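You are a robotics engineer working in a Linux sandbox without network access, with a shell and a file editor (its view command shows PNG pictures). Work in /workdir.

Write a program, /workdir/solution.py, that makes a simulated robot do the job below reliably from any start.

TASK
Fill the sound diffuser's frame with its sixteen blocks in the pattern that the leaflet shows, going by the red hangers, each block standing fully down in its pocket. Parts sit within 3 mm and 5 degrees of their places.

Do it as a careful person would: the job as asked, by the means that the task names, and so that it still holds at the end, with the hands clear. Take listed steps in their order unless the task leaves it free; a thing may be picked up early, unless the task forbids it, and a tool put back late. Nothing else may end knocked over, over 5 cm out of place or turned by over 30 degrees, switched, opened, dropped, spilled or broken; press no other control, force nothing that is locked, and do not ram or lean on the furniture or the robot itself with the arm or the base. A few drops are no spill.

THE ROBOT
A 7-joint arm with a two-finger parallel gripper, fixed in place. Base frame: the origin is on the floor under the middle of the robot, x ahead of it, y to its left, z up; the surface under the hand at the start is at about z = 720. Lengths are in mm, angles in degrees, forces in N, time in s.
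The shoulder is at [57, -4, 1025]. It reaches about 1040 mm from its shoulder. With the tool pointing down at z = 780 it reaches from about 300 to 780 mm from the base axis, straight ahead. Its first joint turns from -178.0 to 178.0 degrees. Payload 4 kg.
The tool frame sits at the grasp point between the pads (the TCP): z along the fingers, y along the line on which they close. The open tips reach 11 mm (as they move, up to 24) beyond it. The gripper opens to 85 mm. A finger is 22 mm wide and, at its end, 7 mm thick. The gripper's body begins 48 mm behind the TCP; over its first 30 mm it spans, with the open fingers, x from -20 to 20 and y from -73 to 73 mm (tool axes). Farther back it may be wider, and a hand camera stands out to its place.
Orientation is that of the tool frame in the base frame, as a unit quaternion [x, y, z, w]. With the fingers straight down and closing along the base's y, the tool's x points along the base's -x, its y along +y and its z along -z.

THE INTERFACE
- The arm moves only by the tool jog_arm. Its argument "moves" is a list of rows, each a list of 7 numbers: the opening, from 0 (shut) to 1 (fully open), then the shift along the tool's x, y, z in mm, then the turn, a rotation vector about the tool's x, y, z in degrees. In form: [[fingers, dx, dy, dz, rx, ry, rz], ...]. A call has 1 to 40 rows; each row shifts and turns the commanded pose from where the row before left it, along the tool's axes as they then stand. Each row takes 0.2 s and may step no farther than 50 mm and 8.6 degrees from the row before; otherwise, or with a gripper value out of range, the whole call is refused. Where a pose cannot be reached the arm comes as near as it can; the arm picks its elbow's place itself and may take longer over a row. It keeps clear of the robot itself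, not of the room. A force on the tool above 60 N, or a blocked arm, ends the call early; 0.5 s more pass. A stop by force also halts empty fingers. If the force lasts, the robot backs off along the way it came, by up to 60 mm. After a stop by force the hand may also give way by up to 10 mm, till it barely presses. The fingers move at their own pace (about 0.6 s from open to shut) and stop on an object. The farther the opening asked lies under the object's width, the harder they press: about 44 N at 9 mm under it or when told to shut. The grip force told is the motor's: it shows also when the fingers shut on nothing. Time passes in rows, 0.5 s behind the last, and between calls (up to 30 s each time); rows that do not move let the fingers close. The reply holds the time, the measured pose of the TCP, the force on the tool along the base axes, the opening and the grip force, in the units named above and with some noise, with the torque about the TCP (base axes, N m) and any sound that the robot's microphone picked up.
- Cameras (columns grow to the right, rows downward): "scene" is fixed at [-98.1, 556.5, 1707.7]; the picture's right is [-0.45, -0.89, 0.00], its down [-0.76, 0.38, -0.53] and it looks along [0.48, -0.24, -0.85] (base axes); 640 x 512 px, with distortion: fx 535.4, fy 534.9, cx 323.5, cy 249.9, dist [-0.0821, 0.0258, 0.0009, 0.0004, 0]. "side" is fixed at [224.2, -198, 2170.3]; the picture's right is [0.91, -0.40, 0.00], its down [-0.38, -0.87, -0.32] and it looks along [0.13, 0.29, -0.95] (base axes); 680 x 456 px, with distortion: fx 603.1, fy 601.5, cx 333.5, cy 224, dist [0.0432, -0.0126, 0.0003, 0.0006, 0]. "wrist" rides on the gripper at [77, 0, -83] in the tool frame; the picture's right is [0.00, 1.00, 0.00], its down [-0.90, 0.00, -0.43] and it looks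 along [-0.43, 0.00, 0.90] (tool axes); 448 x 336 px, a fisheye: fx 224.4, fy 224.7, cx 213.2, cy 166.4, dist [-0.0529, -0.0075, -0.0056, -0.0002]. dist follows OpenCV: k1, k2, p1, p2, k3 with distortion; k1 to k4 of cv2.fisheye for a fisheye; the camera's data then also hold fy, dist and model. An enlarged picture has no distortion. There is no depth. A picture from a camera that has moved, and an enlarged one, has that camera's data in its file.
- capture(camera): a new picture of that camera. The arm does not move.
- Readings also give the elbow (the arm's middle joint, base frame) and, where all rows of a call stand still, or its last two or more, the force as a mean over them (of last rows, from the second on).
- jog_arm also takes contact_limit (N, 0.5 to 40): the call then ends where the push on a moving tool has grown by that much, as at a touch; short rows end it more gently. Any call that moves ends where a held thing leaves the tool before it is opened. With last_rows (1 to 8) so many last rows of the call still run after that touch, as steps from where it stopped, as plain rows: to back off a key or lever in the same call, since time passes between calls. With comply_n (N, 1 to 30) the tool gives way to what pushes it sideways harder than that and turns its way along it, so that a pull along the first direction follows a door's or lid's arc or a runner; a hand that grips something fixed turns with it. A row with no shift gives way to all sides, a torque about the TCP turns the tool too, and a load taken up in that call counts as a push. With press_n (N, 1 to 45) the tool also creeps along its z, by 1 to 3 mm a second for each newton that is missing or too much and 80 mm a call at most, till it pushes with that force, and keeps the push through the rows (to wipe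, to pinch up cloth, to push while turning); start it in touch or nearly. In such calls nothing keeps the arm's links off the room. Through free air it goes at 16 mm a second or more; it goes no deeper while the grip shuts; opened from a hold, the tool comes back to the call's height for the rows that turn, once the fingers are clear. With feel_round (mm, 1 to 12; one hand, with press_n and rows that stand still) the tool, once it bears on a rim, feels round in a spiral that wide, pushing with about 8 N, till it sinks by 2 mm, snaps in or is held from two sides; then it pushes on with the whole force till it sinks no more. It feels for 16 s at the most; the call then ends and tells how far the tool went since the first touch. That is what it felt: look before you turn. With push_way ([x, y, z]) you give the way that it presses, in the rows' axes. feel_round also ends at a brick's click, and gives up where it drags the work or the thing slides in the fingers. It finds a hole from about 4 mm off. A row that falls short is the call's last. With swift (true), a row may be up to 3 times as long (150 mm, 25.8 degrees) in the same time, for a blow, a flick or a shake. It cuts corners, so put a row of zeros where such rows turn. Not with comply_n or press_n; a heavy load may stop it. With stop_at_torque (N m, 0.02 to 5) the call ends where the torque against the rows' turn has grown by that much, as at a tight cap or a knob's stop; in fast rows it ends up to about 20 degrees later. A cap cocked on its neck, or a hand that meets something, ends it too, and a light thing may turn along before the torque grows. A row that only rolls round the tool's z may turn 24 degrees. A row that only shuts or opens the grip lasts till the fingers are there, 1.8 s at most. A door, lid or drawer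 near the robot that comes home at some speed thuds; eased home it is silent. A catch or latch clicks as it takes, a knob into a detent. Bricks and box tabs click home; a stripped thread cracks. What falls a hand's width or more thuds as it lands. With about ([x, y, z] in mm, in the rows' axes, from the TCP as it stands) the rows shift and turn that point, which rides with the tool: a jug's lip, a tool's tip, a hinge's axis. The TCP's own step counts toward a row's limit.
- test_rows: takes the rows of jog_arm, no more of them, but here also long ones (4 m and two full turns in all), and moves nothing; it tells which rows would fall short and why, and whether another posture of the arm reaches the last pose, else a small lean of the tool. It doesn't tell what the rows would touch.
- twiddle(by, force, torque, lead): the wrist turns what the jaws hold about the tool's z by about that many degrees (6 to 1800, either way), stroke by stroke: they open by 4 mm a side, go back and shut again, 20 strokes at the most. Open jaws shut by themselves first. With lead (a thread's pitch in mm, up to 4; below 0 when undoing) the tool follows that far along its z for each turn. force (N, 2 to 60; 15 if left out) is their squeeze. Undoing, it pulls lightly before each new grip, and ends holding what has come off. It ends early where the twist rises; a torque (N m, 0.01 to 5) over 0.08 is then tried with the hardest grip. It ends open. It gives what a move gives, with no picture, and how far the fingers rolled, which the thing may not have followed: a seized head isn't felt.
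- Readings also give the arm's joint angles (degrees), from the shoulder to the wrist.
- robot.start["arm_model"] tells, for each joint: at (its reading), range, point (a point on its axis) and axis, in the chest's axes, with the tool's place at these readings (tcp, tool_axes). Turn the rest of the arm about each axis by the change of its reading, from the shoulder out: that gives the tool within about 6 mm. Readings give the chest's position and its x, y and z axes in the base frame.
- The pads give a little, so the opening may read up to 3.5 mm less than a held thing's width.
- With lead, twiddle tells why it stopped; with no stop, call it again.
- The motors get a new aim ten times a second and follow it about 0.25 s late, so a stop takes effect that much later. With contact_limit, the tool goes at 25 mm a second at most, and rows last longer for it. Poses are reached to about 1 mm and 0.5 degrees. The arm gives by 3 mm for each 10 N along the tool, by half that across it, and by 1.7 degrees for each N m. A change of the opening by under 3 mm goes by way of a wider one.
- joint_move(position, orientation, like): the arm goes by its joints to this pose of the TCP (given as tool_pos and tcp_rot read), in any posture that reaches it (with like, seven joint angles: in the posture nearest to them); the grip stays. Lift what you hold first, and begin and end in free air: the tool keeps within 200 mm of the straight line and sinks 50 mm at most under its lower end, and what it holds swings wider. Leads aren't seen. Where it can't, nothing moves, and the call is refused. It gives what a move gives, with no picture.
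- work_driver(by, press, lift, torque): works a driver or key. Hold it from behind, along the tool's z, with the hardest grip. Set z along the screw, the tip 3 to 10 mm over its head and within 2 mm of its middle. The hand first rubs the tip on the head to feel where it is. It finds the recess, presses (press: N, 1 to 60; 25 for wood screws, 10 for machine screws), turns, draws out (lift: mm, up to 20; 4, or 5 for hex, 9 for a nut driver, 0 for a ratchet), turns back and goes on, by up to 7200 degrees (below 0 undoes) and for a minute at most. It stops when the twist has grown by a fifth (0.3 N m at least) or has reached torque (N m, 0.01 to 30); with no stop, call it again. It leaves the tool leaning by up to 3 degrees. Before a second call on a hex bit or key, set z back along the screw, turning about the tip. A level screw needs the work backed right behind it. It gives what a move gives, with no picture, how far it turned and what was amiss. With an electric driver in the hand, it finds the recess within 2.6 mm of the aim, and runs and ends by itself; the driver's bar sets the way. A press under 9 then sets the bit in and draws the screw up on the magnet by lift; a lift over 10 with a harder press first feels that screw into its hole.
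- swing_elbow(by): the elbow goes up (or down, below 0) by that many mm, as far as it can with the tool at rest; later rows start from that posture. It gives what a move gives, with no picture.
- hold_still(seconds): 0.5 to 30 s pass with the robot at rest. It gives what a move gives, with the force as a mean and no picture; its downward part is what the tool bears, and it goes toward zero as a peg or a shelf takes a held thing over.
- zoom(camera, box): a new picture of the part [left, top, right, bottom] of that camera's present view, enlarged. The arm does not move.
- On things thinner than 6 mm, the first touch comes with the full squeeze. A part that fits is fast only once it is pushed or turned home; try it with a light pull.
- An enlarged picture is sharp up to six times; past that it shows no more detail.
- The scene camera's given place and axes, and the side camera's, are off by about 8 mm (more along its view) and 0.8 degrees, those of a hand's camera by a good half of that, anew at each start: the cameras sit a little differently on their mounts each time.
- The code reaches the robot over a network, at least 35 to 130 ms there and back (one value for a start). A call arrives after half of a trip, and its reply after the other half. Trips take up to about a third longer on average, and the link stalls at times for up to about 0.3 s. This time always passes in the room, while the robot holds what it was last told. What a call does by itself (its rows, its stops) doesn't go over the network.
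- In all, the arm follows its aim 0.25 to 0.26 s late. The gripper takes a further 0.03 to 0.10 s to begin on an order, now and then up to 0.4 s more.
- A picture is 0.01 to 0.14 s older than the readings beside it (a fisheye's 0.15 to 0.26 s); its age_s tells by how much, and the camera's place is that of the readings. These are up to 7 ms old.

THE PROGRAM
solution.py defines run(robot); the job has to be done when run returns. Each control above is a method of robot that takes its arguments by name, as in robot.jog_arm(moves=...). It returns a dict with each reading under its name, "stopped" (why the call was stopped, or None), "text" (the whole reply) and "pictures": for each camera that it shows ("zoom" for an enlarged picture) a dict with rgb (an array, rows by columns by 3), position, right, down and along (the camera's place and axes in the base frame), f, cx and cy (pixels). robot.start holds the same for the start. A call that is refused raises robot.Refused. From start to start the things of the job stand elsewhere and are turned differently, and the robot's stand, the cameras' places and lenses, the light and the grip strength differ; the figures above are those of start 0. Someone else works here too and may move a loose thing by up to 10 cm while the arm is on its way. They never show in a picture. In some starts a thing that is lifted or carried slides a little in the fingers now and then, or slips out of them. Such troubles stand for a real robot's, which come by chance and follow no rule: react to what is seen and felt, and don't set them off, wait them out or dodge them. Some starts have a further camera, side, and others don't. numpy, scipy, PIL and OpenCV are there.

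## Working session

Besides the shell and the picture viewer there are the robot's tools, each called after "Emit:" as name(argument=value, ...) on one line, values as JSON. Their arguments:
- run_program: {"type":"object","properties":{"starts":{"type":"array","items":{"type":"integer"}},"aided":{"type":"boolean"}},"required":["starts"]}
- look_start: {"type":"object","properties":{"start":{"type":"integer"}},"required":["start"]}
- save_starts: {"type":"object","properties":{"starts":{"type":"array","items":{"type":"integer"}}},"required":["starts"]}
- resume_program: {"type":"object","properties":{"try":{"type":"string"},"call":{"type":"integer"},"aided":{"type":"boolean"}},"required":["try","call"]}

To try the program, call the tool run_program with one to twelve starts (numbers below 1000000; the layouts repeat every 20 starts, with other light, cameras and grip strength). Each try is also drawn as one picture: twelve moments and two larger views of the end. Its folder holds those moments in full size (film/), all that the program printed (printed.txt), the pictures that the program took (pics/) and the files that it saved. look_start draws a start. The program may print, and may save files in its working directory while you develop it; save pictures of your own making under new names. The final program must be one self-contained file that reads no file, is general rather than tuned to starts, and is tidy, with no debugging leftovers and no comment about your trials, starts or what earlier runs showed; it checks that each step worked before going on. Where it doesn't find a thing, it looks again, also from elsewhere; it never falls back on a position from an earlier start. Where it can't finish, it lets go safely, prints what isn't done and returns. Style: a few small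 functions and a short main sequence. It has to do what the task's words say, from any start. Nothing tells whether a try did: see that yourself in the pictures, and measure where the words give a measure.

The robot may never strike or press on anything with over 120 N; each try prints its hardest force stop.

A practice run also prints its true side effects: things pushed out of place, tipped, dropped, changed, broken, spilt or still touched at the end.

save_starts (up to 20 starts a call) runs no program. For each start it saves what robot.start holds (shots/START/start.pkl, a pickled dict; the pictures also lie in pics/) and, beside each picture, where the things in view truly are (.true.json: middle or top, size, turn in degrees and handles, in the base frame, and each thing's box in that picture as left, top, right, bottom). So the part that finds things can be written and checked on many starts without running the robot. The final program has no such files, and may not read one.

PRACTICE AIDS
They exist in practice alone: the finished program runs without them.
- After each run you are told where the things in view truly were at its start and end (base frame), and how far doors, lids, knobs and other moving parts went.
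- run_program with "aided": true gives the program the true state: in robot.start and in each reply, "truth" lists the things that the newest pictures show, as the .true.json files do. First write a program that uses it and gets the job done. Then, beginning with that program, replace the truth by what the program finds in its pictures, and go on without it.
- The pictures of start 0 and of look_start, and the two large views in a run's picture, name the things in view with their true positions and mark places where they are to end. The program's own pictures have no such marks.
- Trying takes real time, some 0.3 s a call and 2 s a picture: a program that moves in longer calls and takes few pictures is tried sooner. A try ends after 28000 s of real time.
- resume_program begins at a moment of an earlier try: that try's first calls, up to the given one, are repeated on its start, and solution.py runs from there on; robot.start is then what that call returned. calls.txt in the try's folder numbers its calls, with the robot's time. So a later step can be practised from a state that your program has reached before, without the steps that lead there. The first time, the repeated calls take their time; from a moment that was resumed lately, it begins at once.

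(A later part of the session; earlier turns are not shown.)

```bash
cd /workdir && grep -vE "^ *[0-9]+ +[0-9.]+ (teal|orange|brown|cream) \[" runs/007_start0/log.txt | cut -c1-170 | sed 's/the force on the tool changed by as much as was asked/T/' | head -120
```

```text
  23   42.1 leaflet [581. 545. 720.] [595. 543. 720.] [0.44 0.56 0.59]
  31   69.4 calibrated [-3.4  1.   7. ] [-0.01  0.02  0.07] [495.5 283.  736. ] [  -0.     -0.   -164.59]
  35   79.1 plan ['ctob', 'botc', 'obct', 'tcbo']
  35   79.1 survey 0 [('teal', 340.8, 447.2, 760.0, 0), ('teal', 722.1, 192.0, 769.0, 0), ('teal', 699.7, 111.5, 769.0, 0), ('teal', 424.8, 613.1, 740.0, 90), ('orange', 
  39  101.7 take cream [290. 372. 735.] tilt [0.] 58.0 [ 0.2 -0.6  0. ] [-0.  -0.   0.1] 0.98
  43  109.6 grip 40.4 [-0.   0.  -0.4] [-0.7, 0.0, 0.4] [44.4, 44.0, -20.4, 107.7, 26.5, 32.8, -15.8]
  46  120.3 track [-0.3  0.3  0. ] [ 0.   0.  -0.1] 0.99
  47  120.3 held [-4.   1.2  7.3] [-0.1 14.3  0.4] 0.82
  53  128.1 insert (0, 3) [ -2.3  -0.1 -10. ] stopped in row 3: T; the commanded pose now lies on the row's line, as f
  57  137.4 track [ 0.2 -0.3  0. ] [0.  0.  0.1] 0.97
  58  137.4 held [-1.1 -0.1  2.3] [ 0.  -1.5 -0.1] 0.8
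  66  147.5 insert (0, 3) [-0.2  0.2 -6.4] stopped in row 4: T; the commanded pose now lies on the row's line, as far 
  70  157.0 track [0.  0.1 0. ] [ 0.   0.  -0.1] 0.97
  71  157.0 held [-0.7 -0.  -0.8] [ 0.   2.3 -0. ] 0.79
  79  166.8 insert (0, 3) [-2.1 -0.  -7.7] stopped in row 3: T; the commanded pose now lies on the row's line, as far 
  83  176.2 track [-0.2  0.4  0. ] [0.  0.  0.1] 0.95
  84  176.2 held [-0.8  0.1 -0.7] [ 0.   0.9 -0.1] 0.82
  88  181.5 insert (0, 3) [-0.5 -0.1 -8.5] stopped in row 3: T; the commanded pose now lies on the row's line, as far 
  89  182.8 PRINT Looking again, because the block does not go into its pocket.
  91  188.0 held [-0.7  0.1 -1.3] [0.4 3.4 0.3] 0.81
  94  201.4 held [-11.9  -0.7 -12. ] [ 0.1 14.8 -0.5] 0.85
  96  207.7 held [ 1.2 -0.1 -1.3] [-0.3 -1.   0.4] 0.85
  98  209.1 held [ 0.5 -0.  -0.7] [-0.  -0.8 -0.1] 0.85
 100  210.6 held [ 0.3 -0.  -0.5] [-0.  -0.5  0. ] 0.85
 102  212.0 held [ 0.2  0.  -0.4] [ 0.  -0.6  0. ] 0.85
 104  213.5 held [ 0.3 -0.  -0.4] [-0.1 -0.6  0.1] 0.85
 106  214.9 held [ 0.4  0.  -0.7] [ 0.  -0.8 -0.1] 0.85
 108  216.4 held [ 0.8 -0.  -1.4] [-0.  -1.6  0. ] 0.85
 131  265.3 leaflet [577. 540. 720.] [592. 543. 720.] [0.44 0.48 0.76]
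 139  289.8 frame [500.8 294.  736. ] [ 0.   0.  15.1] [495.5 282.9 736. ] [  -0.    -0.  -164.6] 1.0
 139  289.8 survey 0 [('teal', 340.8, 447.3, 760.0, 0), ('teal', 699.8, 111.6, 769.0, 0), ('teal', 722.2, 192.2, 769.0, 0), ('teal', 424.6, 613.0, 740.0, 90), ('orange', 
 143  313.1 take cream [ 39. 473. 735.] tilt [0.] 58.0 [-0.6 -0.1  0. ] [0.  0.  0.6] 0.98
 148  322.2 grip 40.0 [-0.6 -0.   0.2] [0.3, 1.2, -0.2] [75.0, 48.5, -27.6, 99.8, 32.8, 40.1, -20.6]
 151  335.1 track [-0.3  0.2  0. ] [ 0.  0. -0.] 1.0
 152  335.1 held [ 2.4  1.2 -3. ] [ 0.1  0.8 -0.1] 1.0
 156  340.7 insert (0, 3) [ 0.5 -0.1 -3.2] stopped in row 4: T; the commanded pose now lies on the row's line, as far 
 159  344.2 seated? (0, 3) cream [0.  0.  0.6] [-0.3 -1.1 -0.4] 1.0
 162  354.1 take cream [156. 550. 744.] tilt [0.] 58.0 [-0.2 -0.8  0. ] [ 0.  -0.   0.3] 0.94
 166  362.0 grip 40.0 [ 0.2 -0.   0.4] [0.0, 0.2, -0.1] [63.3, 55.8, -31.6, 80.7, 33.2, 53.0, 15.6]
 169  372.4 track [0.  0.1 0. ] [0.  0.  0.1] 0.92
 170  372.4 held [ 2.5  1.1 -2.9] [-0.4  0.9 -0.1] 1.0
 175  379.8 insert (1, 0) [ 0.7  0.1 -3.3] stopped in row 4: T; the commanded pose now lies on the row's line, as far 
 178  383.3 seated? (1, 0) cream [-0.3  0.2  1.2] [ 0.3 -1.2  0. ] 0.98
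 181  392.2 take cream [585.  53. 741.] tilt [16.] 58.0 [0.1 0.8 0.9] [-1.6 -2.   0.1] 1.0
 184  399.1 grip 40.1 [-0. -0. -0.] [0.5, 0.6, 0.4] [-10.2, 45.2, -11.1, 103.9, -16.2, 21.3, -15.3]
 187  408.9 track [ 0.1 -0.1  0. ] [ 0.   0.  -0.1] 0.83
 188  408.9 held [ 1.   1.3 -2.1] [-0.  -1.8 -0.1] 1.0
 196  419.6 insert (2, 1) [ 0.5  0.1 -3.1] stopped in row 4: T; the commanded pose now lies on the row's line, as far 
 199  423.1 seated? (2, 1) cream [ 0.1 -0.2  0.7] [-0.4 -1.  -0.2] 1.0
 202  432.3 take cream [601. -63. 735.] tilt [0.] 58.0 [-0.5  1.2  0. ] [-0.   0.   0.1] 1.0
 207  441.3 grip 40.1 [0.4 0.  0.3] [0.1, -0.8, 0.1] [-6.8, 50.7, 0.4, 84.7, -0.7, 44.9, -16.5]
 210  451.6 track [-0.1  0.   0. ] [ 0.   0.  -0.1] 0.9
 211  451.6 held [ 1.8  0.9 -2.3] [-0.1 -2.2 -0.1] 1.0
 216  458.9 insert (3, 2) [ 0.4  0.1 -3. ] stopped in row 4: T; the commanded pose now lies on the row's line, as far 
 219  462.4 seated? (3, 2) cream [-1.3 -0.9  3.4] [-5.   1.3 -1.3] 0.96
 219  462.4 PRINT Looking again, because the block is not seen fully down in its pocket.
 240  502.2 leaflet [582. 535. 720.] [590. 539. 720.] [0.43 0.64 0.48]
 248  530.7 frame [499.7 291.1 736. ] [  -0.    -0.  -164.7] [495.3 282.9 736. ] [  -0.    -0.  -164.6] 0.9304399524375743
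 248  530.7 seated? (1, 0) cream [-0.2 -0.2 -0.7] [-0.2  0.1  0.3] 0.86
 248  530.7 seated? (3, 2) cream [ 0.6 -0.3 -0.5] [-0.1 -0.3 -0. ] 0.93
 248  530.7 seated? (0, 3) cream [ 0.1 -0.  -0.9] [0.5 0.2 0.2] 0.9
 248  530.7 seated? (2, 1) cream [ 0.5 -0.2 -0.6] [-0.1 -0.2  0.5] 0.88
 248  530.7 survey 4 [('teal', 340.7, 447.1, 760.0, 0), ('teal', 699.7, 111.4, 769.0, 0), ('teal', 722.3, 191.9, 769.0, 0), ('teal', 424.7, 612.9, 740.0, 90), ('orange', 
 251  548.7 take orange [195. 504. 756.] tilt [0.] 58.0 [ 0.2 -0.7  0. ] [ 0.  -0.  -0.2] 1.0
 254  555.9 grip 40.1 [0.  0.  0.1] [-0.8, -0.6, 0.5] [64.4, 46.8, -17.4, 88.8, 17.1, 47.2, -45.4]
 257  566.5 track [-0.5 -0.1  0. ] [0.  0.  0.1] 0.97
 258  566.5 held [ 1.6  1.1 -2.2] [ 0.5 -1.4  0.2] 1.0
 266  577.5 insert (0, 1) [ 0.2  0.1 -2.4] None [-1.8, -3.5, 8.6] [28.8, 51.2, -9.6, 74.0, 10.7, 54.4, -25.3]
 269  581.5 seated? (0, 1) orange [-0.8 -0.1  1.6] [-0.8  1.2 -0.3] 0.97
 272  589.4 take orange [241. 590. 756.] tilt [0.] 58.0 [ 0.  -0.8  0. ] [-0. -0.  0.] 1.0
 277  598.6 grip 40.4 [-0.4 -0.   0.5] [0.8, -0.6, 3.4] [59.3, 59.6, -30.6, 64.4, 29.3, 63.0, 21.3]
 280  608.4 track [-0.1 -0.2  0. ] [ 0.   0.  -0.1] 0.91
 281  608.4 held [ 3.2  0.9 -1.5] [-0.2 -1.4  0.1] 1.0
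 289  620.3 insert (1, 2) [-0.1 -0.  -1.9] stopped in row 4: T; the commanded pose now lies on the row's line, as far 
 292  623.8 seated? (1, 2) orange [-0.4  0.4  1. ] [-0.2  0.8  0.1] 0.94
 295  631.7 take orange [672. -93. 748.] tilt [0.] 58.0 [-0.6  0.3  0. ] [0.  0.  0.2] 1.0
 298  638.7 grip 40.3 [-0.3 -0.   0.4] [0.7, -0.3, 0.9] [-14.9, 57.5, -13.2, 64.7, 12.9, 59.1, 37.0]
 301  648.1 track [-0.   0.2  0. ] [0.  0.  0.1] 0.88
 302  648.1 held [ 1.9  1.2 -2. ] [ 0.  -1.5 -0.1] 1.0
 308  657.7 insert (2, 3) [ 0.4  0.2 -2.6] stopped in row 4: T; the commanded pose now lies on the row's line, as far 
 311  661.2 seated? (2, 3) orange [-0.6  0.4  0.8] [-0.2  0.3 -0.1] 0.97
 314  668.2 take orange [741.  20. 756.] tilt [0.] 58.0 [-1.   0.6  0. ] [-0.  -0.  -0.2] 0.99
 319  677.3 grip 40.0 [-0.2 -0.  -0.8] [-0.4, 0.3, 2.0] [-3.0, 66.4, -14.3, 42.4, 13.7, 72.2, 34.0]
 322  687.3 track [ 0.1 -0.2  0. ] [0.  0.  0.1] 0.86
 323  687.3 held [ 1.3  1.  -2.1] [ 0.4 -0.  -0.2] 1.0
 331  699.2 insert (3, 0) [-0.   0.5 -3.2] stopped in row 4: T; the commanded pose now lies on the row's line, as far 
 334  702.7 seated? (3, 0) orange [-0.3  0.8  1. ] [-0.3  0.4  0.1] 0.94
 337  707.6 take teal [341. 447. 760.] tilt [0.] 58.0 [-0.6  0.   0. ] [-0.   0.   0.5] 1.0
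 342  716.7 grip 40.0 [ 0.5  0.  -0.3] [-0.2, -1.2, 0.1] [51.2, 44.9, -11.1, 87.4, 10.5, 48.6, -47.6]
 345  724.9 track [-0.4 -0.1  0. ] [ 0.   0.  -0.2] 0.97
 346  724.9 held [ 1.5  0.9 -0.9] [ 0.1 -0.8  0.2] 1.0
 354  737.0 insert (0, 0) [ 0.2  0.4 -1. ] None [-1.4, -1.0, 7.6] [32.3, 52.1, -10.5, 66.9, 9.8, 61.7, -27.7]
 357  741.3 seated? (0, 0) teal [-0.1  0.7  1. ] [-0.1  0.7  0.5] 0.96
 360  747.3 take teal [700. 111. 769.] tilt [0.] 58.0 [-0.8 -0.2  1.2] [0.7 0.  0.1] 1.0
 362  753.0 grip 39.7 [-0.5  0.   0.1] [0.1, 0.3, 2.4] [4.3, 60.3, -16.1, 51.4, 15.7, 70.6, 29.7]
 365  759.7 track [0.4 0.3 0. ] [0.  0.  0.1] 0.91
 366  759.7 held [1.  1.6 0.2] [1.2 0.1 0.1] 1.0
 373  771.7 insert (1, 3) [ 0.5  0.5 -1.6] stopped in row 5: T; the commanded pose now lies on the row's line, as far 
 376  775.6 seated? (1, 3) teal [-0.3  0.6  1.1] [-0.1  0.3  0.3] 0.97
 379  780.7 take teal [722. 192. 769.] tilt [0.] 58.0 [-0.4 -0.2  0. ] [-0.   0.   0.3] 0.98
 384  790.0 grip 40.0 [-0.4 -0.   0.3] [-0.1, -0.2, -0.2] [16.7, 65.6, 2.7, 37.7, -2.6, 76.8, -59.0]
 387  797.2 track [0.1 0.2 0. ] [ 0.  0. -0.] 0.79
 388  797.2 held [ 1.1  0.9 -1.5] [ 0.  -0.9  0.2] 1.0
 393  806.7 insert (2, 2) [ 0.5  0.2 -1.6] stopped in row 4: T; the commanded pose now lies on the row's line, as far 
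 396  810.2 seated? (2, 2) teal [-0.7  0.   1.1] [-0.5 -0.  -0.2] 0.97
 399  820.6 take teal [425. 613. 740.] tilt [30.] 58.0 [-1.   0.  -0.2] [-0.   0.4 -0. ] 0.97
 404  829.7 grip 40.1 [ 0.5 -0.  -0.4] [0.1, 0.5, 2.3] [78.6, 62.4, 11.3, 66.5, 26.8, 43.2, -86.8]
 407  843.4 held [-1.  -0.9 -1.4] [ 0.  -0.5 -0.2] 1.0
 411  848.7 set down [520.  80. 760.] tilt [60.] 0.5 stopped in row 3: T; the commanded pose now lies on the row's lin
 416  860.6 take teal [520.  80. 760.] tilt [0.] 58.0 [ 0.5 -1.3  0. ] [ 0.   0.  -0.2] 0.94
 421  869.9 grip 40.1 [ 0.4 -0.   0.1] [-0.7, 0.7, 0.5] [7.6, 38.5, -3.8, 100.7, 4.2, 40.8, -33.9]
 424  877.2 track [ 0.  -0.3  0. ] [0.  0.  0.1] 0.8
 425  877.2 held [ 1.1  1.  -1.4] [ 0.2 -0.7  0.4] 1.0
 433  890.3 insert (3, 1) [ 0.5  0.2 -1.9] stopped in row 4: T; the commanded pose now lies on the row's line, as far 
 436  893.7 seated? (3, 1) teal [-1.4  0.3  1.4] [-0.9  1.2  0.1] 0.91
 438  898.1 take brown [433. 528. 772.] tilt [0.] 58.0 [-0.8  0.2  0. ] [ 0.  -0.  -0.5] 1.0
 440  903.8 grip 40.1 [ 0.1 -0.   0.3] [-0.8, 0.1, 0.3] [48.5, 58.0, -15.9, 53.8, 14.4, 69.8, -29.3]
 443  911.6 track [-0.6  0.2  0. ] [0. 0. 0.] 0.88
 444  911.6 held [ 1.5  1.2 -1.3] [ 0.9 -0.7  0.6] 0.99
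 452  924.8 insert (0, 2) [ 0.4  0.7 -1.2] None [-2.3, -1.1, 7.3] [22.0, 47.5, -14.4, 72.3, 13.0, 61.9, -22.0]
```

View /workdir/runs/007_start0/film.png

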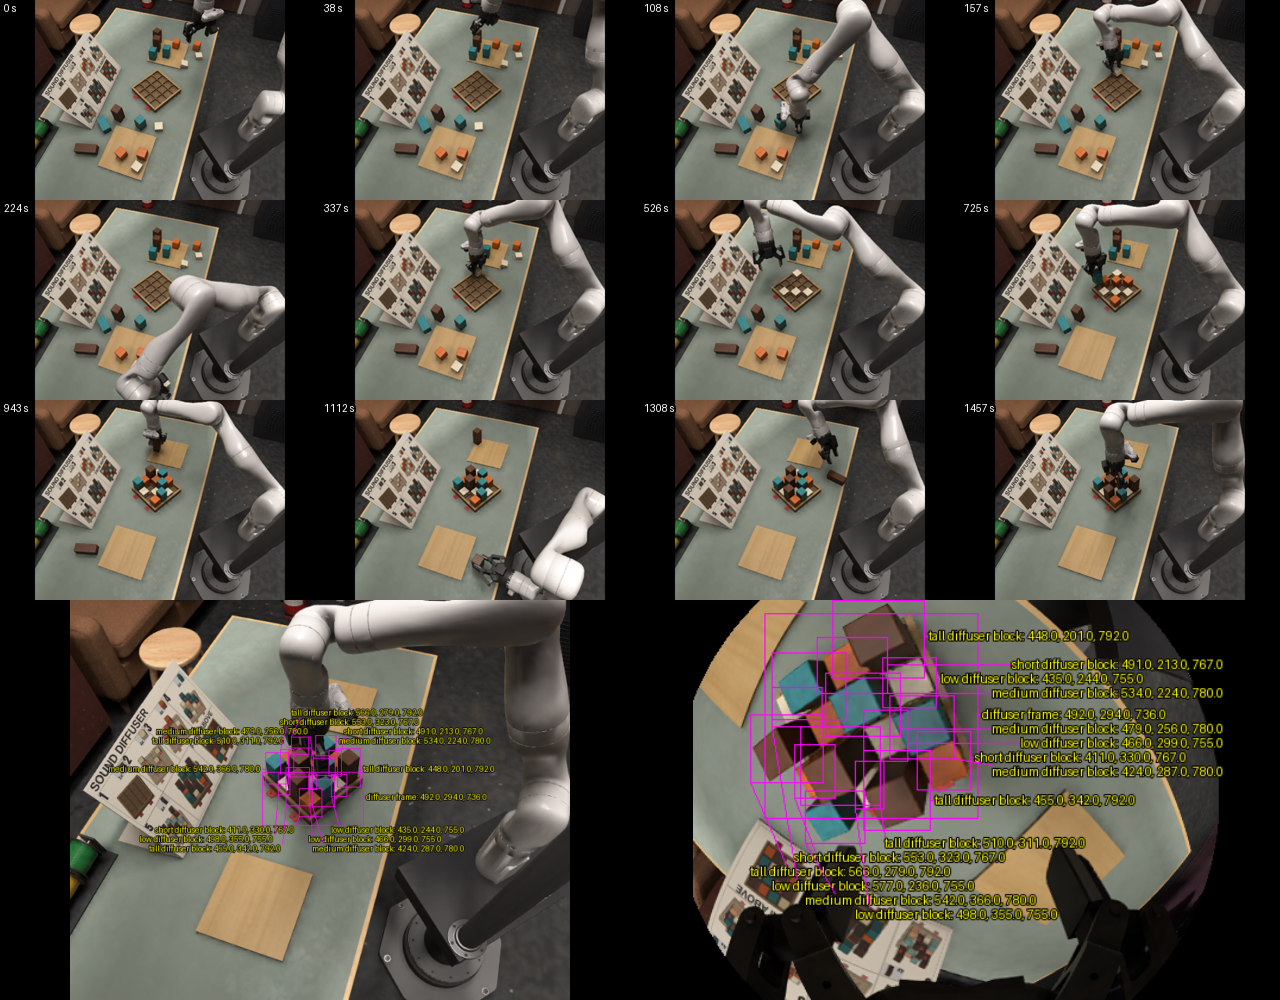

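```bash
cd /workdir && ls && wc -l src/*.py && cat src/a_geom.py src/b_view.py
```

```text
armdev.py
base.py
build.py
cal0.pkl
cal13_.pkl
cal14_.pkl
cal15_.pkl
cal19_.pkl
cal1_.pkl
cal2_.pkl
cal5_.pkl
col.py
collect1.py
collect2.py
ds.py
meas1.py
meas2.py
mont.py
pics
runs
shots
solution.py
src
start0
t1.py
t10.py
t11.py
t12.py
t13.py
t14.py
t15.py
t2.py
t3.py
t4.py
t5.py
t6.py
t7.py
t8.py
t9.py
world1.pkl
world13.pkl
world14.pkl
world15.pkl
world19.pkl
world2.pkl
world5.pkl
  153 src/a_geom.py
  112 src/b_view.py
  176 src/c_hand.py
  159 src/d_fit.py
  251 src/e_find.py
  151 src/f_plan.py
  371 src/g_job.py
   35 src/z_dev.py
 1408 total
"""Fill the sound diffuser's frame with its sixteen blocks, as the leaflet's plan shows.

Lengths are in mm, angles in degrees; a pose is a 4x4 matrix in the base frame.
"""
import itertools
from dataclasses import dataclass, replace

import cv2
import numpy as np
from numpy.linalg import inv, norm
from scipy.optimize import least_squares
from scipy.spatial import cKDTree
from scipy.spatial.transform import Rotation

X, Y, Z = np.eye(3)
SIGNS = np.array(list(itertools.product((-1.0, 1.0), repeat=3)))

# The kit. The blocks are listed in the order of the leaflet's steps.
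HEIGHT = {"cream": 30.0, "orange": 55.0, "teal": 80.0, "brown": 105.0}
WIDTH, BEVEL = 40.0, 1.0
FRAME_HALF = np.array([98.0, 98.0, 16.0])
PITCH, POCKET_DEPTH = 45.0, 12.0
LEAFLET_HALF, LEAFLET_LEAN = np.array([213.0, 155.5, 1.0]), 60.0
PLAN_SCALE, PLAN_MIDDLE = 0.48, np.array([129.0, -87.0, 1.5])
TABLE_Z, BOARD = 720.0, 9.0


class Trouble(Exception):
    """A step did not work out, so the table has to be looked at anew."""


# ---------------------------------------------------------------- geometry

def unit(v):
    return v / np.maximum(norm(v, axis=-1, keepdims=True), 1e-9)


def wrap(angle):
    return (angle + 180) % 360 - 180


def ramp(x, zero, one):
    return np.clip((x - zero) / (one - zero), 0, 1)


def pose(place=(0, 0, 0), turn=(0, 0, 0)):
    """Poses from places and rotation vectors; either may be a stack."""
    place, turn = np.broadcast_arrays(np.asarray(place, float), np.radians(turn))
    T = np.zeros(place.shape[:-1] + (4, 4))
    T[..., :3, :3] = Rotation.from_rotvec(turn.reshape(-1, 3).copy()).as_matrix().reshape(T.shape[:-2] + (3, 3))
    T[..., :3, 3], T[..., 3, 3] = place, 1
    return T


def turned(vector):
    return pose(turn=vector)


def from_axes(x, y, z, place):
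    T = pose(place)
    T[:3, :3] = Rotation.from_matrix(np.column_stack([x, y, z])).as_matrix()
    return T


def nudged(T, step):
    """T shifted by step[:3] and turned about its own origin by step[3:], in base axes."""
    return pose(T[..., :3, 3] + step[..., :3], step[..., 3:]) @ pose(-T[..., :3, 3]) @ T


def apply(T, points):
    return np.asarray(points, float) @ T[:3, :3].T + T[:3, 3]


def grid(xs, ys, step, z):
    """Points on a level plane, as a flat list."""
    x, y = np.meshgrid(np.arange(xs[0], xs[1] + 1e-6, step), np.arange(ys[0], ys[1] + 1e-6, step))
    return np.column_stack([x.ravel(), y.ravel(), np.full(x.size, float(z))])


def turn_of(T):
    return Rotation.from_matrix(T[..., :3, :3]).as_rotvec(degrees=True)


def heading(v):
    return np.degrees(np.arctan2(v[..., 1], v[..., 0]))


def angle_between(a, b):
    return np.degrees(np.arctan2(norm(np.cross(a, b), axis=-1), np.sum(a * b, axis=-1)))


@dataclass(eq=False)
class Box:
    """A cuboid; kind names the colour that it shows."""
    T: np.ndarray
    half: np.ndarray
    kind: str = ""

    @property
    def middle(self):
        return self.T[:3, 3]

    def corners(self, margin=0.0):
        return apply(self.T, SIGNS * (self.half + margin))

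    def at(self, T):
        return Box(T, self.half, self.kind)

    def slices(self, count):
        along = np.eye(3)[self.half.argmax()] * self.half.max()
        return [Box(self.T @ pose(along * ((2 * k + 1) / count - 1)), self.half - along * (1 - 1 / count))
                for k in range(count)]

    def hides(self, eye, points):
        """Whether the box lies between the eye and each of the points."""
        eye, points = apply(inv(self.T), eye), apply(inv(self.T), points)
        way = points - eye + 1e-9
        a, b = (-self.half - eye) / way, (self.half - eye) / way
        enter, leave = np.minimum(a, b).max(-1), np.maximum(a, b).min(-1)
        return (enter < leave) & (enter < 1) & (leave > 0)


def block(kind, T):
    return Box(T, np.array([WIDTH, WIDTH, HEIGHT[kind]]) / 2, kind)


def gaps(A, a, B, b):
    """Lower bounds of the distances between boxes with poses A, B and half sizes a, b."""
    R = A[:, :3, :3].transpose(0, 2, 1) @ B[:, :3, :3]
    t = np.einsum("nji,nj->ni", A[:, :3, :3], B[:, :3, 3] - A[:, :3, 3])
    S, i, j = abs(R), [1, 2, 0], [2, 0, 1]
    faces_a = abs(t) - a - np.einsum("nij,nj->ni", S, b)
    faces_b = abs(np.einsum("nij,ni->nj", R, t)) - b - np.einsum("nij,ni->nj", S, a)
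    edges = (abs(t[:, j, None] * R[:, i] - t[:, i, None] * R[:, j]) - a[:, i, None] * S[:, j] - a[:, j, None] * S[:, i]
             - b[:, None, i] * S[:, :, j] - b[:, None, j] * S[:, :, i])
    edges = np.where(S < 0.999, edges / np.sqrt(np.maximum(1 - R * R, 1e-3)), -np.inf)
    return np.max([faces_a.max(1), faces_b.max(1), edges.max((1, 2))], axis=0)


def clearances(poses, parts, obstacles, enough=40.0):
    """For each pose of a body made of parts, its least distance from the obstacles."""
    least = np.full(len(poses), enough)
    if obstacles:
        A, a = poses[:, None] @ np.array([p.T for p in parts]), np.array([p.half for p in parts])
        B, b = np.array([o.T for o in obstacles]), np.array([o.half for o in obstacles])
        local = np.einsum("oji,npoj->npoi", B[:, :3, :3], A[:, :, None, :3, 3] - B[:, :3, 3])
        rough = norm(np.maximum(abs(local) - b, 0), axis=-1) - norm(a, axis=1)[:, None]
        n, p, o = np.nonzero(rough < enough)
        if len(n):
            np.minimum.at(least, n, gaps(A[n, p], a[p], B[o], b[o]))
    return least


# ---------------------------------------------------------------- pictures

def camera_pose(picture):
    return from_axes(picture["right"], picture["down"], picture["along"], picture["position"])


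def sample(image, uv, outside=0):
    """The image's values at the pixel places uv."""
    flat = np.asarray(uv, np.float32).reshape(-1, 2)
    padded = np.pad(flat, ((0, 1024 - len(flat) % 1024), (0, 0))).reshape(-1, 1024, 2)
    values = cv2.remap(image, padded, None, cv2.INTER_LINEAR, borderValue=(outside,) * 3)
    return values.reshape((-1,) + image.shape[2:])[:len(flat)].reshape(uv.shape[:-1] + image.shape[2:])


def tints(rgb):
    """The logarithms of red and of blue against green, and of green itself."""
    log = np.log(rgb + 4)
    return log[..., 0] - log[..., 1], log[..., 2] - log[..., 1], log[..., 1]


def smoothed(image, width):
    small = cv2.resize(image, None, fx=0.25, fy=0.25, interpolation=cv2.INTER_AREA)
    return cv2.resize(cv2.GaussianBlur(small, (0, 0), width / 4), image.shape[::-1])


def table_tint(views, bearing):
    """The commonest tint of the bright pixels where the table is expected."""
    points = apply(turned(Z * bearing), grid((380, 850), (-300, 300), 8, TABLE_Z))
    red, blue, light = tints(np.vstack([sample(v.rgb, v.project(points)) for v in views]))
    tint = np.column_stack([red, blue])[(light > np.percentile(light, 90) - 0.7) & (red < 0.15)]
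    tries = tint[::len(tint) // 200 + 1]
    near = norm(tint - tries[:, None], axis=-1) < 0.03
    return tint[near[near.sum(1).argmax()]].mean(0).astype(np.float32)


def colour_maps(rgb, tint):
    """How much each pixel looks like each material, going by its colour against the table's."""
    red, blue, light = tints(rgb)
    red, blue = red - tint[0], blue - tint[1]
    plain = (np.hypot(red, blue) < 0.04) & (light > np.percentile(light, 80) - 0.9)
    level = np.median(light[plain]) if plain.sum() > 300 else np.percentile(light, 70)
    plain = (plain & (abs(light - level) < 0.5)).astype(np.float32)
    light = light - level - smoothed(plain * (light - level), 20) / (smoothed(plain, 20) + 0.03)
    rosy = red + 0.4 * blue + 0.07 * ramp(light, -0.8, -1.4)
    table = ramp(np.hypot(red, blue), 0.075, 0.045) * ramp(light, 0.28, 0.18) * ramp(light, -1.3, -1.0)
    orange = ramp(red + 0.18 * light, 0.31, 0.37) * ramp(blue, -0.10, -0.16)
    brown = (ramp(rosy, 0.19, 0.23) * ramp(rosy, 0.52, 0.44) * ramp(light, 0.15, 0.0) * ramp(red, 0.1, 0.15)
             * (1 - orange))
    teal = ramp(red + 0.5 * blue, -0.07, -0.13) * ramp(red, 0.08, 0.02) * ramp(abs(blue + 0.08), 0.38, 0.28)
    cream = ((1 - table) * (1 - teal) * ramp(red - blue, 0.32, 0.25) * ramp(red, 0.18, 0.15)
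             * ramp(light, -0.1, 0.05))
    wood = ramp(red - blue, 0.14, 0.2) * ramp(red, 0.1, 0.14) * ramp(rosy, 0.24, 0.2) * (1 - cream) * (1 - orange)
    hanger = ramp(rosy, 0.42, 0.5) * ramp(blue, -0.22, -0.14)
    return dict(table=table, cream=cream, orange=orange, teal=teal, brown=brown, wood=wood, hanger=hanger,
                light=light)


class View:
    """A picture with its camera; hand holds the boxes of the gripper that were in the way."""

    def __init__(self, picture, hand=()):
        self.rgb = cv2.GaussianBlur(picture["rgb"].astype(np.float32), (0, 0), 0.6)
        self.size = np.array(self.rgb.shape[1::-1])
        self.stated = self.T = camera_pose(picture)
        self.focal = np.array([picture["f"], picture.get("fy", picture["f"])])
        self.centre = np.array([picture["cx"], picture["cy"]])
        self.model, self.dist = picture.get("model"), picture.get("dist")
        self.hand, self.maps, self.clear = list(hand), {}, None

    @property
    def eye(self):
        return self.T[:3, 3]

    def project(self, points):
        local = (points - self.eye) @ self.T[:3, :3]
        side, depth, k = local[..., :2], local[..., 2], self.dist
        off = np.sqrt(np.einsum("...i,...i", side, side)) + 1e-9
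        if self.model == "fisheye":
            r = np.minimum(np.arctan2(off, depth), 1.35)
            r = r * np.polyval([k[3], k[2], k[1], k[0], 1], r * r)
        else:
            r = off / np.maximum(depth, 1e-3)
            if self.model:
                r = r * np.polyval([k[4], k[1], k[0], 1], np.minimum(r * r, 1.5))
        return side * (r / off)[..., None] * self.focal + self.centre

    def outline(self, boxes, margin=0.0):
        """The mask of the pixels that the boxes cover."""
        mask = np.zeros(self.rgb.shape[:2], np.uint8)
        for box in boxes:
            corners = box.corners(margin)
            points = np.vstack([corners, (corners[:, None] + corners).reshape(-1, 3) / 2])
            points = points[(points - self.eye) @ self.T[:3, 2] > 5]
            if len(points) > 2:
                uv = np.clip(self.project(points), -5000, 5000)
                cv2.fillConvexPoly(mask, cv2.convexHull(uv.round().astype(np.int32)), 1)
        return mask.astype(np.float32)

    def develop(self, tint, mount_error=np.eye(4)):
        """Correct the camera's pose, and tell the materials and the pixels that show the room."""
        self.T = self.stated @ mount_error
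        self.maps = colour_maps(self.rgb, tint)
        self.clear = 1 - self.outline([piece for box in self.hand for piece in box.slices(4)], 2.0)
        if self.model == "fisheye":
            rows, columns = np.indices(self.clear.shape)
            self.clear *= np.hypot(columns - self.centre[0], rows - self.centre[1]) < 0.98 * self.focal[0]
        return self

    def sees(self, points):
        return sample(self.clear, self.project(points)) > 0.99
```

```bash
cd /workdir && cat src/c_hand.py src/d_fit.py
```

```text
# ---------------------------------------------------------------- the hand and the arm

FULL_OPENING, RELEASE = 85.0, 49.0
TOUCH, PUSH = 4.0, 10.0  # N
SURVEY_Z = TABLE_Z + 340
PATIENCE = 6  # setbacks in a row after which a step is given up
TRAVEL_Z = TABLE_Z + 2 * FRAME_HALF[2] + max(HEIGHT.values()) + 10
DOWN = turned(X * 180)


def tip_reach(opening):
    return float(np.interp(opening, [0, 40, 50, 65, 85], [24.0, 22.5, 20.7, 17.5, 11.0]))


def span(x, y, z):
    low, high = np.sort([x, y, z], axis=1).T
    return Box(pose((low + high) / 2), (high - low) / 2)


def finger_boxes(opening):
    """The two fingers with their links, in the tool frame."""
    pad, tip, boxes = opening / 2, tip_reach(opening), []
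    for side in (-1, 1):
        boxes += [span((-11, 11), (side * pad, side * (pad + 7.5)), (tip - 8, tip)),
                  span((-12, 12), (side * pad, side * (pad + 16)), (tip - 36, tip - 6)),
                  span((-15, 15), (side * pad, side * (pad + 32)), (tip - 56, tip - 34))]
    return boxes + [span((-20, 20), (-min(pad + 40, 74), min(pad + 40, 74)), (-115, tip - 54))]


def hand_boxes(opening):
    """The fingers, the wrist and the cameras, in the tool frame."""
    return finger_boxes(opening) + [span((-40, 40), (-45, 45), (-150, -72)), span((-47, 47), (-47, 47), (-360, -150)),
                                    span((40, 102), (-18, 18), (-135, -72)), span((40, 88), (-52, 52), (-205, -140)),
                                    span((-60, -35), (-22, 22), (-140, -78))]


def lowest(poses, parts):
    """For each pose of a body made of parts, the height of its lowest point."""
    corners = np.vstack([part.corners() for part in parts])
    return (poses[:, 2, :3] @ corners.T).min(1) + poses[:, 2, 3]


class Arm:
    """The arm, its fingers' opening, the block that they hold (in the tool frame), and the poses that led to trouble."""

    def __init__(self, robot):
        self.robot, self.reading, self.opening, self.held = robot, robot.start, FULL_OPENING, None
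        model = robot.start["arm_model"]
        joints = np.vstack([model["point"], model["tcp"]]) + robot.start["chest position"]
        self.shoulder = np.array([*joints[0, :2], joints[1, 2]])
        self.links = norm(np.diff(joints[1::2], axis=0), axis=1)
        self.aim, self.spoilt = self.tool, []
        self.mount = inv(self.tool) @ camera_pose(robot.start["pictures"]["wrist"])

    @property
    def tool(self):
        T = pose(self.reading["tool_pos"])
        T[:3, :3] = Rotation.from_quat(self.reading["tcp_rot"]).as_matrix()
        return T

    @property
    def body(self):
        return hand_boxes(WIDTH) + [self.held] if self.held else hand_boxes(self.opening)

    def wrists(self, poses):
        return poses[:, :3, 3] - self.links[2] * poses[:, :3, 2] - self.shoulder

    def postures(self, poses):
        """The joint angles that give the poses with the elbow up."""
        upper, fore, wrist = self.links[0], self.links[1], self.wrists(poses)
        swing = np.arctan2(wrist[:, 1], wrist[:, 0])
        bend = np.arccos(np.clip((np.sum(wrist ** 2, 1) - upper ** 2 - fore ** 2) / (2 * upper * fore), -1, 1))
        lift = (np.arctan2(norm(wrist[:, :2], axis=1), wrist[:, 2])
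                - np.arctan2(fore * np.sin(bend), upper + fore * np.cos(bend)))
        M = Rotation.from_euler("ZY", np.column_stack([swing, lift + bend])).inv().as_matrix() @ poses[:, :3, :3]
        return np.degrees(np.column_stack([swing, lift, 0 * bend, bend, -np.arctan2(M[:, 1, 2], M[:, 0, 2]),
                                           np.arccos(M[:, 2, 2]), np.arctan2(M[:, 2, 1], M[:, 2, 0])]))

    def ease(self, poses):
        """How many degrees each pose keeps from the joints' limits and from singular postures."""
        q = abs(self.postures(poses)).T
        return np.min([q[3] - 14, 143 - q[3], 150 - q[4], q[5] - 10, 114 - q[5], 165 - q[6]], axis=0)

    def can_follow(self, path):
        return self.ease(path).min() > 0 and abs(np.diff(self.postures(path), axis=0)).max(initial=0) < 45

    def line(self, start, goal, stride=40.0):
        """The poses from start to goal; the hand turns the way that keeps its last joint in range."""
        ends = []
        for T in (start, goal):
            lean = unit(np.cross(-Z, T[:3, 2])) * angle_between(-Z, T[:3, 2])
            bearing = heading(self.wrists(T[None])[0])
            ends.append([*T[:3, 3], *lean, bearing + wrap(heading((turned(-lean) @ T)[:3, 0]) - bearing)])
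        way = np.subtract(*ends)
        count = int(max(norm(way[:3]) / stride, (norm(way[3:6]) + abs(way[6])) / 8)) + 2
        steps = np.linspace(*ends, count)
        return pose(steps[:, :3], steps[:, 3:6]) @ turned(np.outer(steps[:, 6], Z)) @ DOWN

    def aloft(self, poses, parts):
        """The poses raised to where the parts pass over every block, and drawn in where that is out of reach."""
        poses = pose(np.outer(np.maximum(TRAVEL_Z - lowest(poses, parts), 0), Z)) @ poses
        wrist = self.wrists(poses)
        reach = np.sqrt(np.maximum((0.988 * self.links[:2].sum()) ** 2 - wrist[:, 2] ** 2, 0))
        return pose(unit(wrist * [1, 1, 0]) * np.minimum(reach - norm(wrist[:, :2], axis=1), 0)[:, None]) @ poses

    def route(self, start, goal, parts, obstacles):
        """A clear way up, across and down, as three paths; None if there is none."""
        ends = np.array([start, goal])
        room, above = np.minimum(clearances(ends, parts, obstacles) - 1.5, 12), self.aloft(ends, parts)
        up, down = self.line(start, above[0], 20), self.line(above[1], goal, 20)
        for path, needed in zip((up, down), room):
            if not self.can_follow(path) or clearances(path, parts, obstacles).min() < needed:
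                return None
        level = self.line(*above, 25)
        inward = -unit((level[:, :3, 3] - self.shoulder) * [1, 1, 0])
        swell = np.sin(np.linspace(0, np.pi, len(level)))[:, None]
        for bow, rise in ((0, 0), (70, 0), (-70, 0), (140, 0), (220, 0), (0, 100), (120, 100)):
            across = self.aloft(pose(swell * (bow * inward + rise * Z)) @ level, parts)
            if self.can_follow(across) and clearances(across, parts, obstacles).min() >= room.min():
                return up, across, down
        return None

    def follow(self, path, touch=None):
        """Run through the poses. With touch (N), stop at a contact. Returns whether the way was free."""
        rows, guard = [], {"contact_limit": touch} if touch else {}
        for step in inv(np.concatenate([[self.aim], path[:-1]])) @ path:
            count = int(max(norm(step[:3, 3]) / 48, norm(turn_of(step)) / 8.4)) + 1
            rows += [[*step[:3, 3] / count, *turn_of(step) / count]] * count
        rows = np.insert(rows + [[0] * 6] * 2, 0, 0 if self.held else self.opening / FULL_OPENING, axis=1)
        for first in range(0, len(rows), 40):
            self.reading = self.robot.jog_arm(moves=rows[first:first + 40].tolist(), **guard)
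            if self.reading["stopped"]:
                break
        miss = inv(path[-1]) @ self.tool
        arrived = not self.reading["stopped"] and norm(miss[:3, 3]) < 8 and norm(turn_of(miss)) < 4
        self.aim = path[-1] if arrived else self.tool
        if self.held and self.reading["gripper_width"] < 25:
            self.held = None
            raise Trouble("a block has slipped out of the fingers")
        return arrived

    def move(self, *paths, touch=None):
        if not self.follow(np.concatenate(paths), touch):
            raise Trouble(f"the arm stopped on its way: {self.reading['stopped'] or 'it fell short'}")

    def settle(self, goal, touch=None):
        """Go straight to the goal, and make up for what the arm misses it by."""
        for _ in range(3):
            miss = inv(goal) @ self.tool
            if norm(miss[:3, 3]) < 0.7 and norm(turn_of(miss)) < 0.3:
                break
            self.aim = self.tool
            self.move(self.line(self.aim, goal)[1:], touch=touch)

    def feel_to(self, goal, touch):
        """Go slowly and straight towards the goal; returns how far short of it the tool was stopped."""
        self.follow(self.line(self.aim, goal, 10)[1:], touch)
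        return norm(self.tool[:3, 3] - goal[:3, 3])

    def set_fingers(self, opening):
        """Open the fingers to this width, or shut them with 0; returns the width that they reach."""
        self.held, self.opening = None, opening
        self.reading = self.robot.jog_arm(moves=[[opening / FULL_OPENING] + [0] * 6] * 4)
        return self.reading["gripper_width"]

    def raise_elbow(self):
        if abs(self.reading["joint angles"][2]) > 25:
            self.reading = self.robot.swing_elbow(by=150)
            self.aim = self.tool

    def unfold(self, goal):
        """Rise from the posture of the start, and take the elbow-up posture at the goal."""
        self.move(pose(Z * max(goal[2, 3] - self.aim[2, 3], 0))[None] @ self.aim)
        self.reading = self.robot.joint_move(position=goal[:3, 3].tolist(), like=self.postures(goal[None])[0].tolist(),
                                             orientation=Rotation.from_matrix(goal[:3, :3]).as_quat().tolist())
        self.aim = self.tool
# ---------------------------------------------------------------- fitting boxes to pictures

def evidence(view, kind):
    """For each pixel, how far it speaks for (1) or against (-1) a thing of this kind."""
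    maps, light = view.maps, view.maps["light"]
    if kind == "frame":
        lined = ramp(cv2.blur(abs(light - cv2.GaussianBlur(light, (0, 0), 2.5)), (13, 13)), 0.02, 0.06)
        score = ((maps["wood"] + maps["brown"]) * (1.3 * lined - 0.3) - maps["table"]
                 + 0.6 * (maps["cream"] + maps["orange"] + maps["teal"]))
    elif kind == "leaflet":
        printed = ramp(cv2.blur(ramp(abs(light - cv2.blur(light, (7, 7))), 0.04, 0.12), (25, 25)), 0.15, 0.35)
        score = maps["cream"] + 0.4 * printed - maps["table"] * (1 - printed)
    else:
        others = sum(maps[other] for other in HEIGHT if other != kind)
        score = maps[kind] - maps["table"] - maps["wood"] * ramp(light, -0.6, -0.15) - 0.25 * others
    return score * view.clear


def face_patches(half, count=5):
    """Middles, normal axes and areas of patches that tile three faces of a box."""
    steps = (np.arange(count) + 0.5) / count * 2 - 1
    face = np.array([(1.0, a, b) for a in steps for b in steps])
    axes = np.repeat([0, 1, 2], len(face))
    return np.vstack([np.roll(face, k, 1) for k in range(3)]) * half, axes, 4 * half.prod() / half[axes] / len(face)


def coverage(views, images, poses, half, count=5):
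    """For each pose of a box, the sum of the images over its silhouettes."""
    patches, axes, areas = face_patches(half, count)
    R, place, total = poses[:, :3, :3], poses[:, None, :3, 3], 0
    for view, image in zip(views, images):
        eye = (view.eye - place) @ R
        way = abs(eye) - patches
        size = areas * np.maximum(way[:, np.arange(len(axes)), axes], 0) / np.einsum("npi,npi->np", way, way) ** 1.5
        points = (patches * np.sign(eye)) @ R.transpose(0, 2, 1) + place
        total = total + np.sum(size * sample(image, view.project(points)), axis=1)
    return total


def share(views, images, box):
    """The mean of the images over what is in view of the box."""
    seen, whole = (coverage(views, maps, box.T[None], box.half, 7)[0] for maps in (images, [v.clear for v in views]))
    return seen / (whole + 1e-9)


def climb(score, poses, spread, rounds=12, keep=12, brood=10):
    """The best pose that a shrinking random search finds, starting from the given ones."""
    random = np.random.default_rng(len(poses))
    for shrink in np.geomspace(1, 0.08, rounds):
        best = poses[np.argsort(-score(poses))[:keep]]
        steps = random.normal(size=(keep * brood, 6)) * spread * shrink
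        poses = np.concatenate([best, nudged(np.repeat(best, brood, 0), steps)])
    return poses[score(poses).argmax()]


def visible_edges(box, eye, spacing):
    """Points on the edges that face the eye, with their directions, outward normals and outline flags."""
    eye, bevel, rows = apply(inv(box.T), eye), BEVEL * (box.kind in HEIGHT), []
    for k, s, t in itertools.product(range(3), (-1, 1), (-1, 1)):
        along, a, b = np.roll(np.eye(3), -k, 0) * [[1], [s], [t]]
        facing = [eye @ n > box.half @ abs(n) for n in (a, b)]
        count = int(2 * (box.half[k] - 2) / spacing) + 1
        if any(facing) and count > 1:
            core = (a + b) * (box.half - bevel) + np.linspace(-1, 1, count)[:, None] * along * (box.half[k] - 3)
            normal = unit(np.cross(along, core[0] - eye))
            normal *= np.sign(normal @ (a + b) + 1e-9)
            points = core + bevel * (unit(a + b) if all(facing) else normal)
            rows.append(np.hstack([apply(box.T, points), np.tile(
                [*box.T[:3, :3] @ along, *box.T[:3, :3] @ normal, not all(facing)], (count, 1))]))
    return np.vstack(rows) if rows else np.zeros((0, 10))


def match_edges(view, boxes, others, reach, guide=None):
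    """Look up to reach mm to either side of the boxes' visible edges for their lines in the picture.

    With a guide image, only outlines where the guide falls off outwards count. Returns the points, the
    normals of the planes through the eye that they were seen in (in pixels per mm), and which were found.
    """
    rows = []
    for box in boxes:
        edges = visible_edges(box, view.eye, 4.0)
        shown = view.sees(edges[:, :3]) & ((edges[:, 9] > 0) | (guide is None))
        for other in itertools.chain(boxes, others):
            if other is not box:
                shown &= ~other.hides(view.eye, edges[:, :3] + 0.2 * unit(view.eye - edges[:, :3]))
        rows.append(edges[shown])
    edges = np.vstack(rows)
    points, along, normal = edges[:, :3], edges[:, 3:6], edges[:, 6:9]
    if not len(points):
        return points, normal, np.zeros(0, bool)
    scale = norm(view.project(points + normal) - view.project(points), axis=1)
    reach = max(reach, 2.0 / np.median(scale))
    offsets = np.linspace(-reach, reach, 2 * min(int(reach * np.median(scale) * 2), 50) + 1)
    across = points[:, None] + offsets[:, None] * normal[:, None]
    profile = np.mean([sample(view.rgb if guide is None else guide, view.project(across + slide * along[:, None]))
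                       for slide in (-1.2, 0, 1.2)], axis=0)
    step = offsets[1] - offsets[0]
    slope = np.gradient(profile, axis=1) / (step * scale.reshape((-1,) + (1,) * (profile.ndim - 1)))
    if guide is None:
        slope = norm(slope, axis=2) / (profile.mean((1, 2))[:, None] + 30) * 2
    else:
        slope = -slope
    peaks = (slope[:, 1:-1] >= slope[:, :-2]) & (slope[:, 1:-1] > slope[:, 2:]) & (slope[:, 1:-1] > 0.06)
    best = (peaks * np.sqrt(abs(slope[:, 1:-1])) * np.exp(-(offsets[1:-1] / reach) ** 2)).argmax(1) + 1
    low, mid, high = (slope[np.arange(len(best)), best + k] for k in (-1, 0, 1))
    shift = offsets[best] + step * np.clip(0.5 * (low - high) / np.minimum(low - 2 * mid + high, -1e-6), -1, 1)
    planes = unit(np.cross(along, points + shift[:, None] * normal - view.eye))
    return points, planes * scale[:, None], peaks.any(1)


def robust_step(misses, sigma, width):
    """The step that makes the misses small; sigma tells how large each of its numbers may be expected to be."""
    def residuals(x):
        return np.concatenate([misses(x * sigma), x])
    return least_squares(residuals, np.zeros(len(sigma)), loss="cauchy", f_scale=width, max_nfev=12).x * sigma


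@dataclass
class Fit:
    """A pose, and the share of the edge points in view that agree with it."""
    T: np.ndarray
    support: float


def best_fit(fits, enough=0.75):
    """The first of the fits that has enough support, else the best of them."""
    best = Fit(None, -1.0)
    for fit in fits:
        best = max(best, fit, key=lambda f: f.support)
        if best.support > enough:
            break
    return best


def align(views, parts, T, sigma, reaches, others=(), guides=None):
    """Move a rigid group of parts from pose T till its edges lie on those in the pictures.

    sigma bounds the shifts along and the turns about the group's axes.
    """
    for reach in reaches:
        boxes = [part.at(T @ part.T) for part in parts]
        matches = [match_edges(view, boxes, others, reach, guide)
                   for view, guide in zip(views, guides or [None] * len(views))]
        found = [(apply(inv(T), np.tile(view.eye, (ok.sum(), 1))), apply(inv(T), points[ok]), planes[ok] @ T[:3, :3])
                 for view, (points, planes, ok) in zip(views, matches)]
        eyes, points, planes = (np.vstack(column) for column in zip(*found))
        count = sum(len(ok) for _, _, ok in matches)
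        if len(points) < 8:
            return Fit(T, 0.0)

        def misses(step):
            return np.sum((apply(pose(step[:3], step[3:]), points) - eyes) * planes, axis=1)

        scale = norm(planes, axis=1)
        step = robust_step(misses, np.asarray(sigma, float), max(0.5, reach * np.median(scale) / 4))
        T = T @ pose(step[:3], step[3:])
    return Fit(T, np.sum(abs(misses(step)) < np.maximum(0.8, 0.6 * scale)) / max(count, 20))
```

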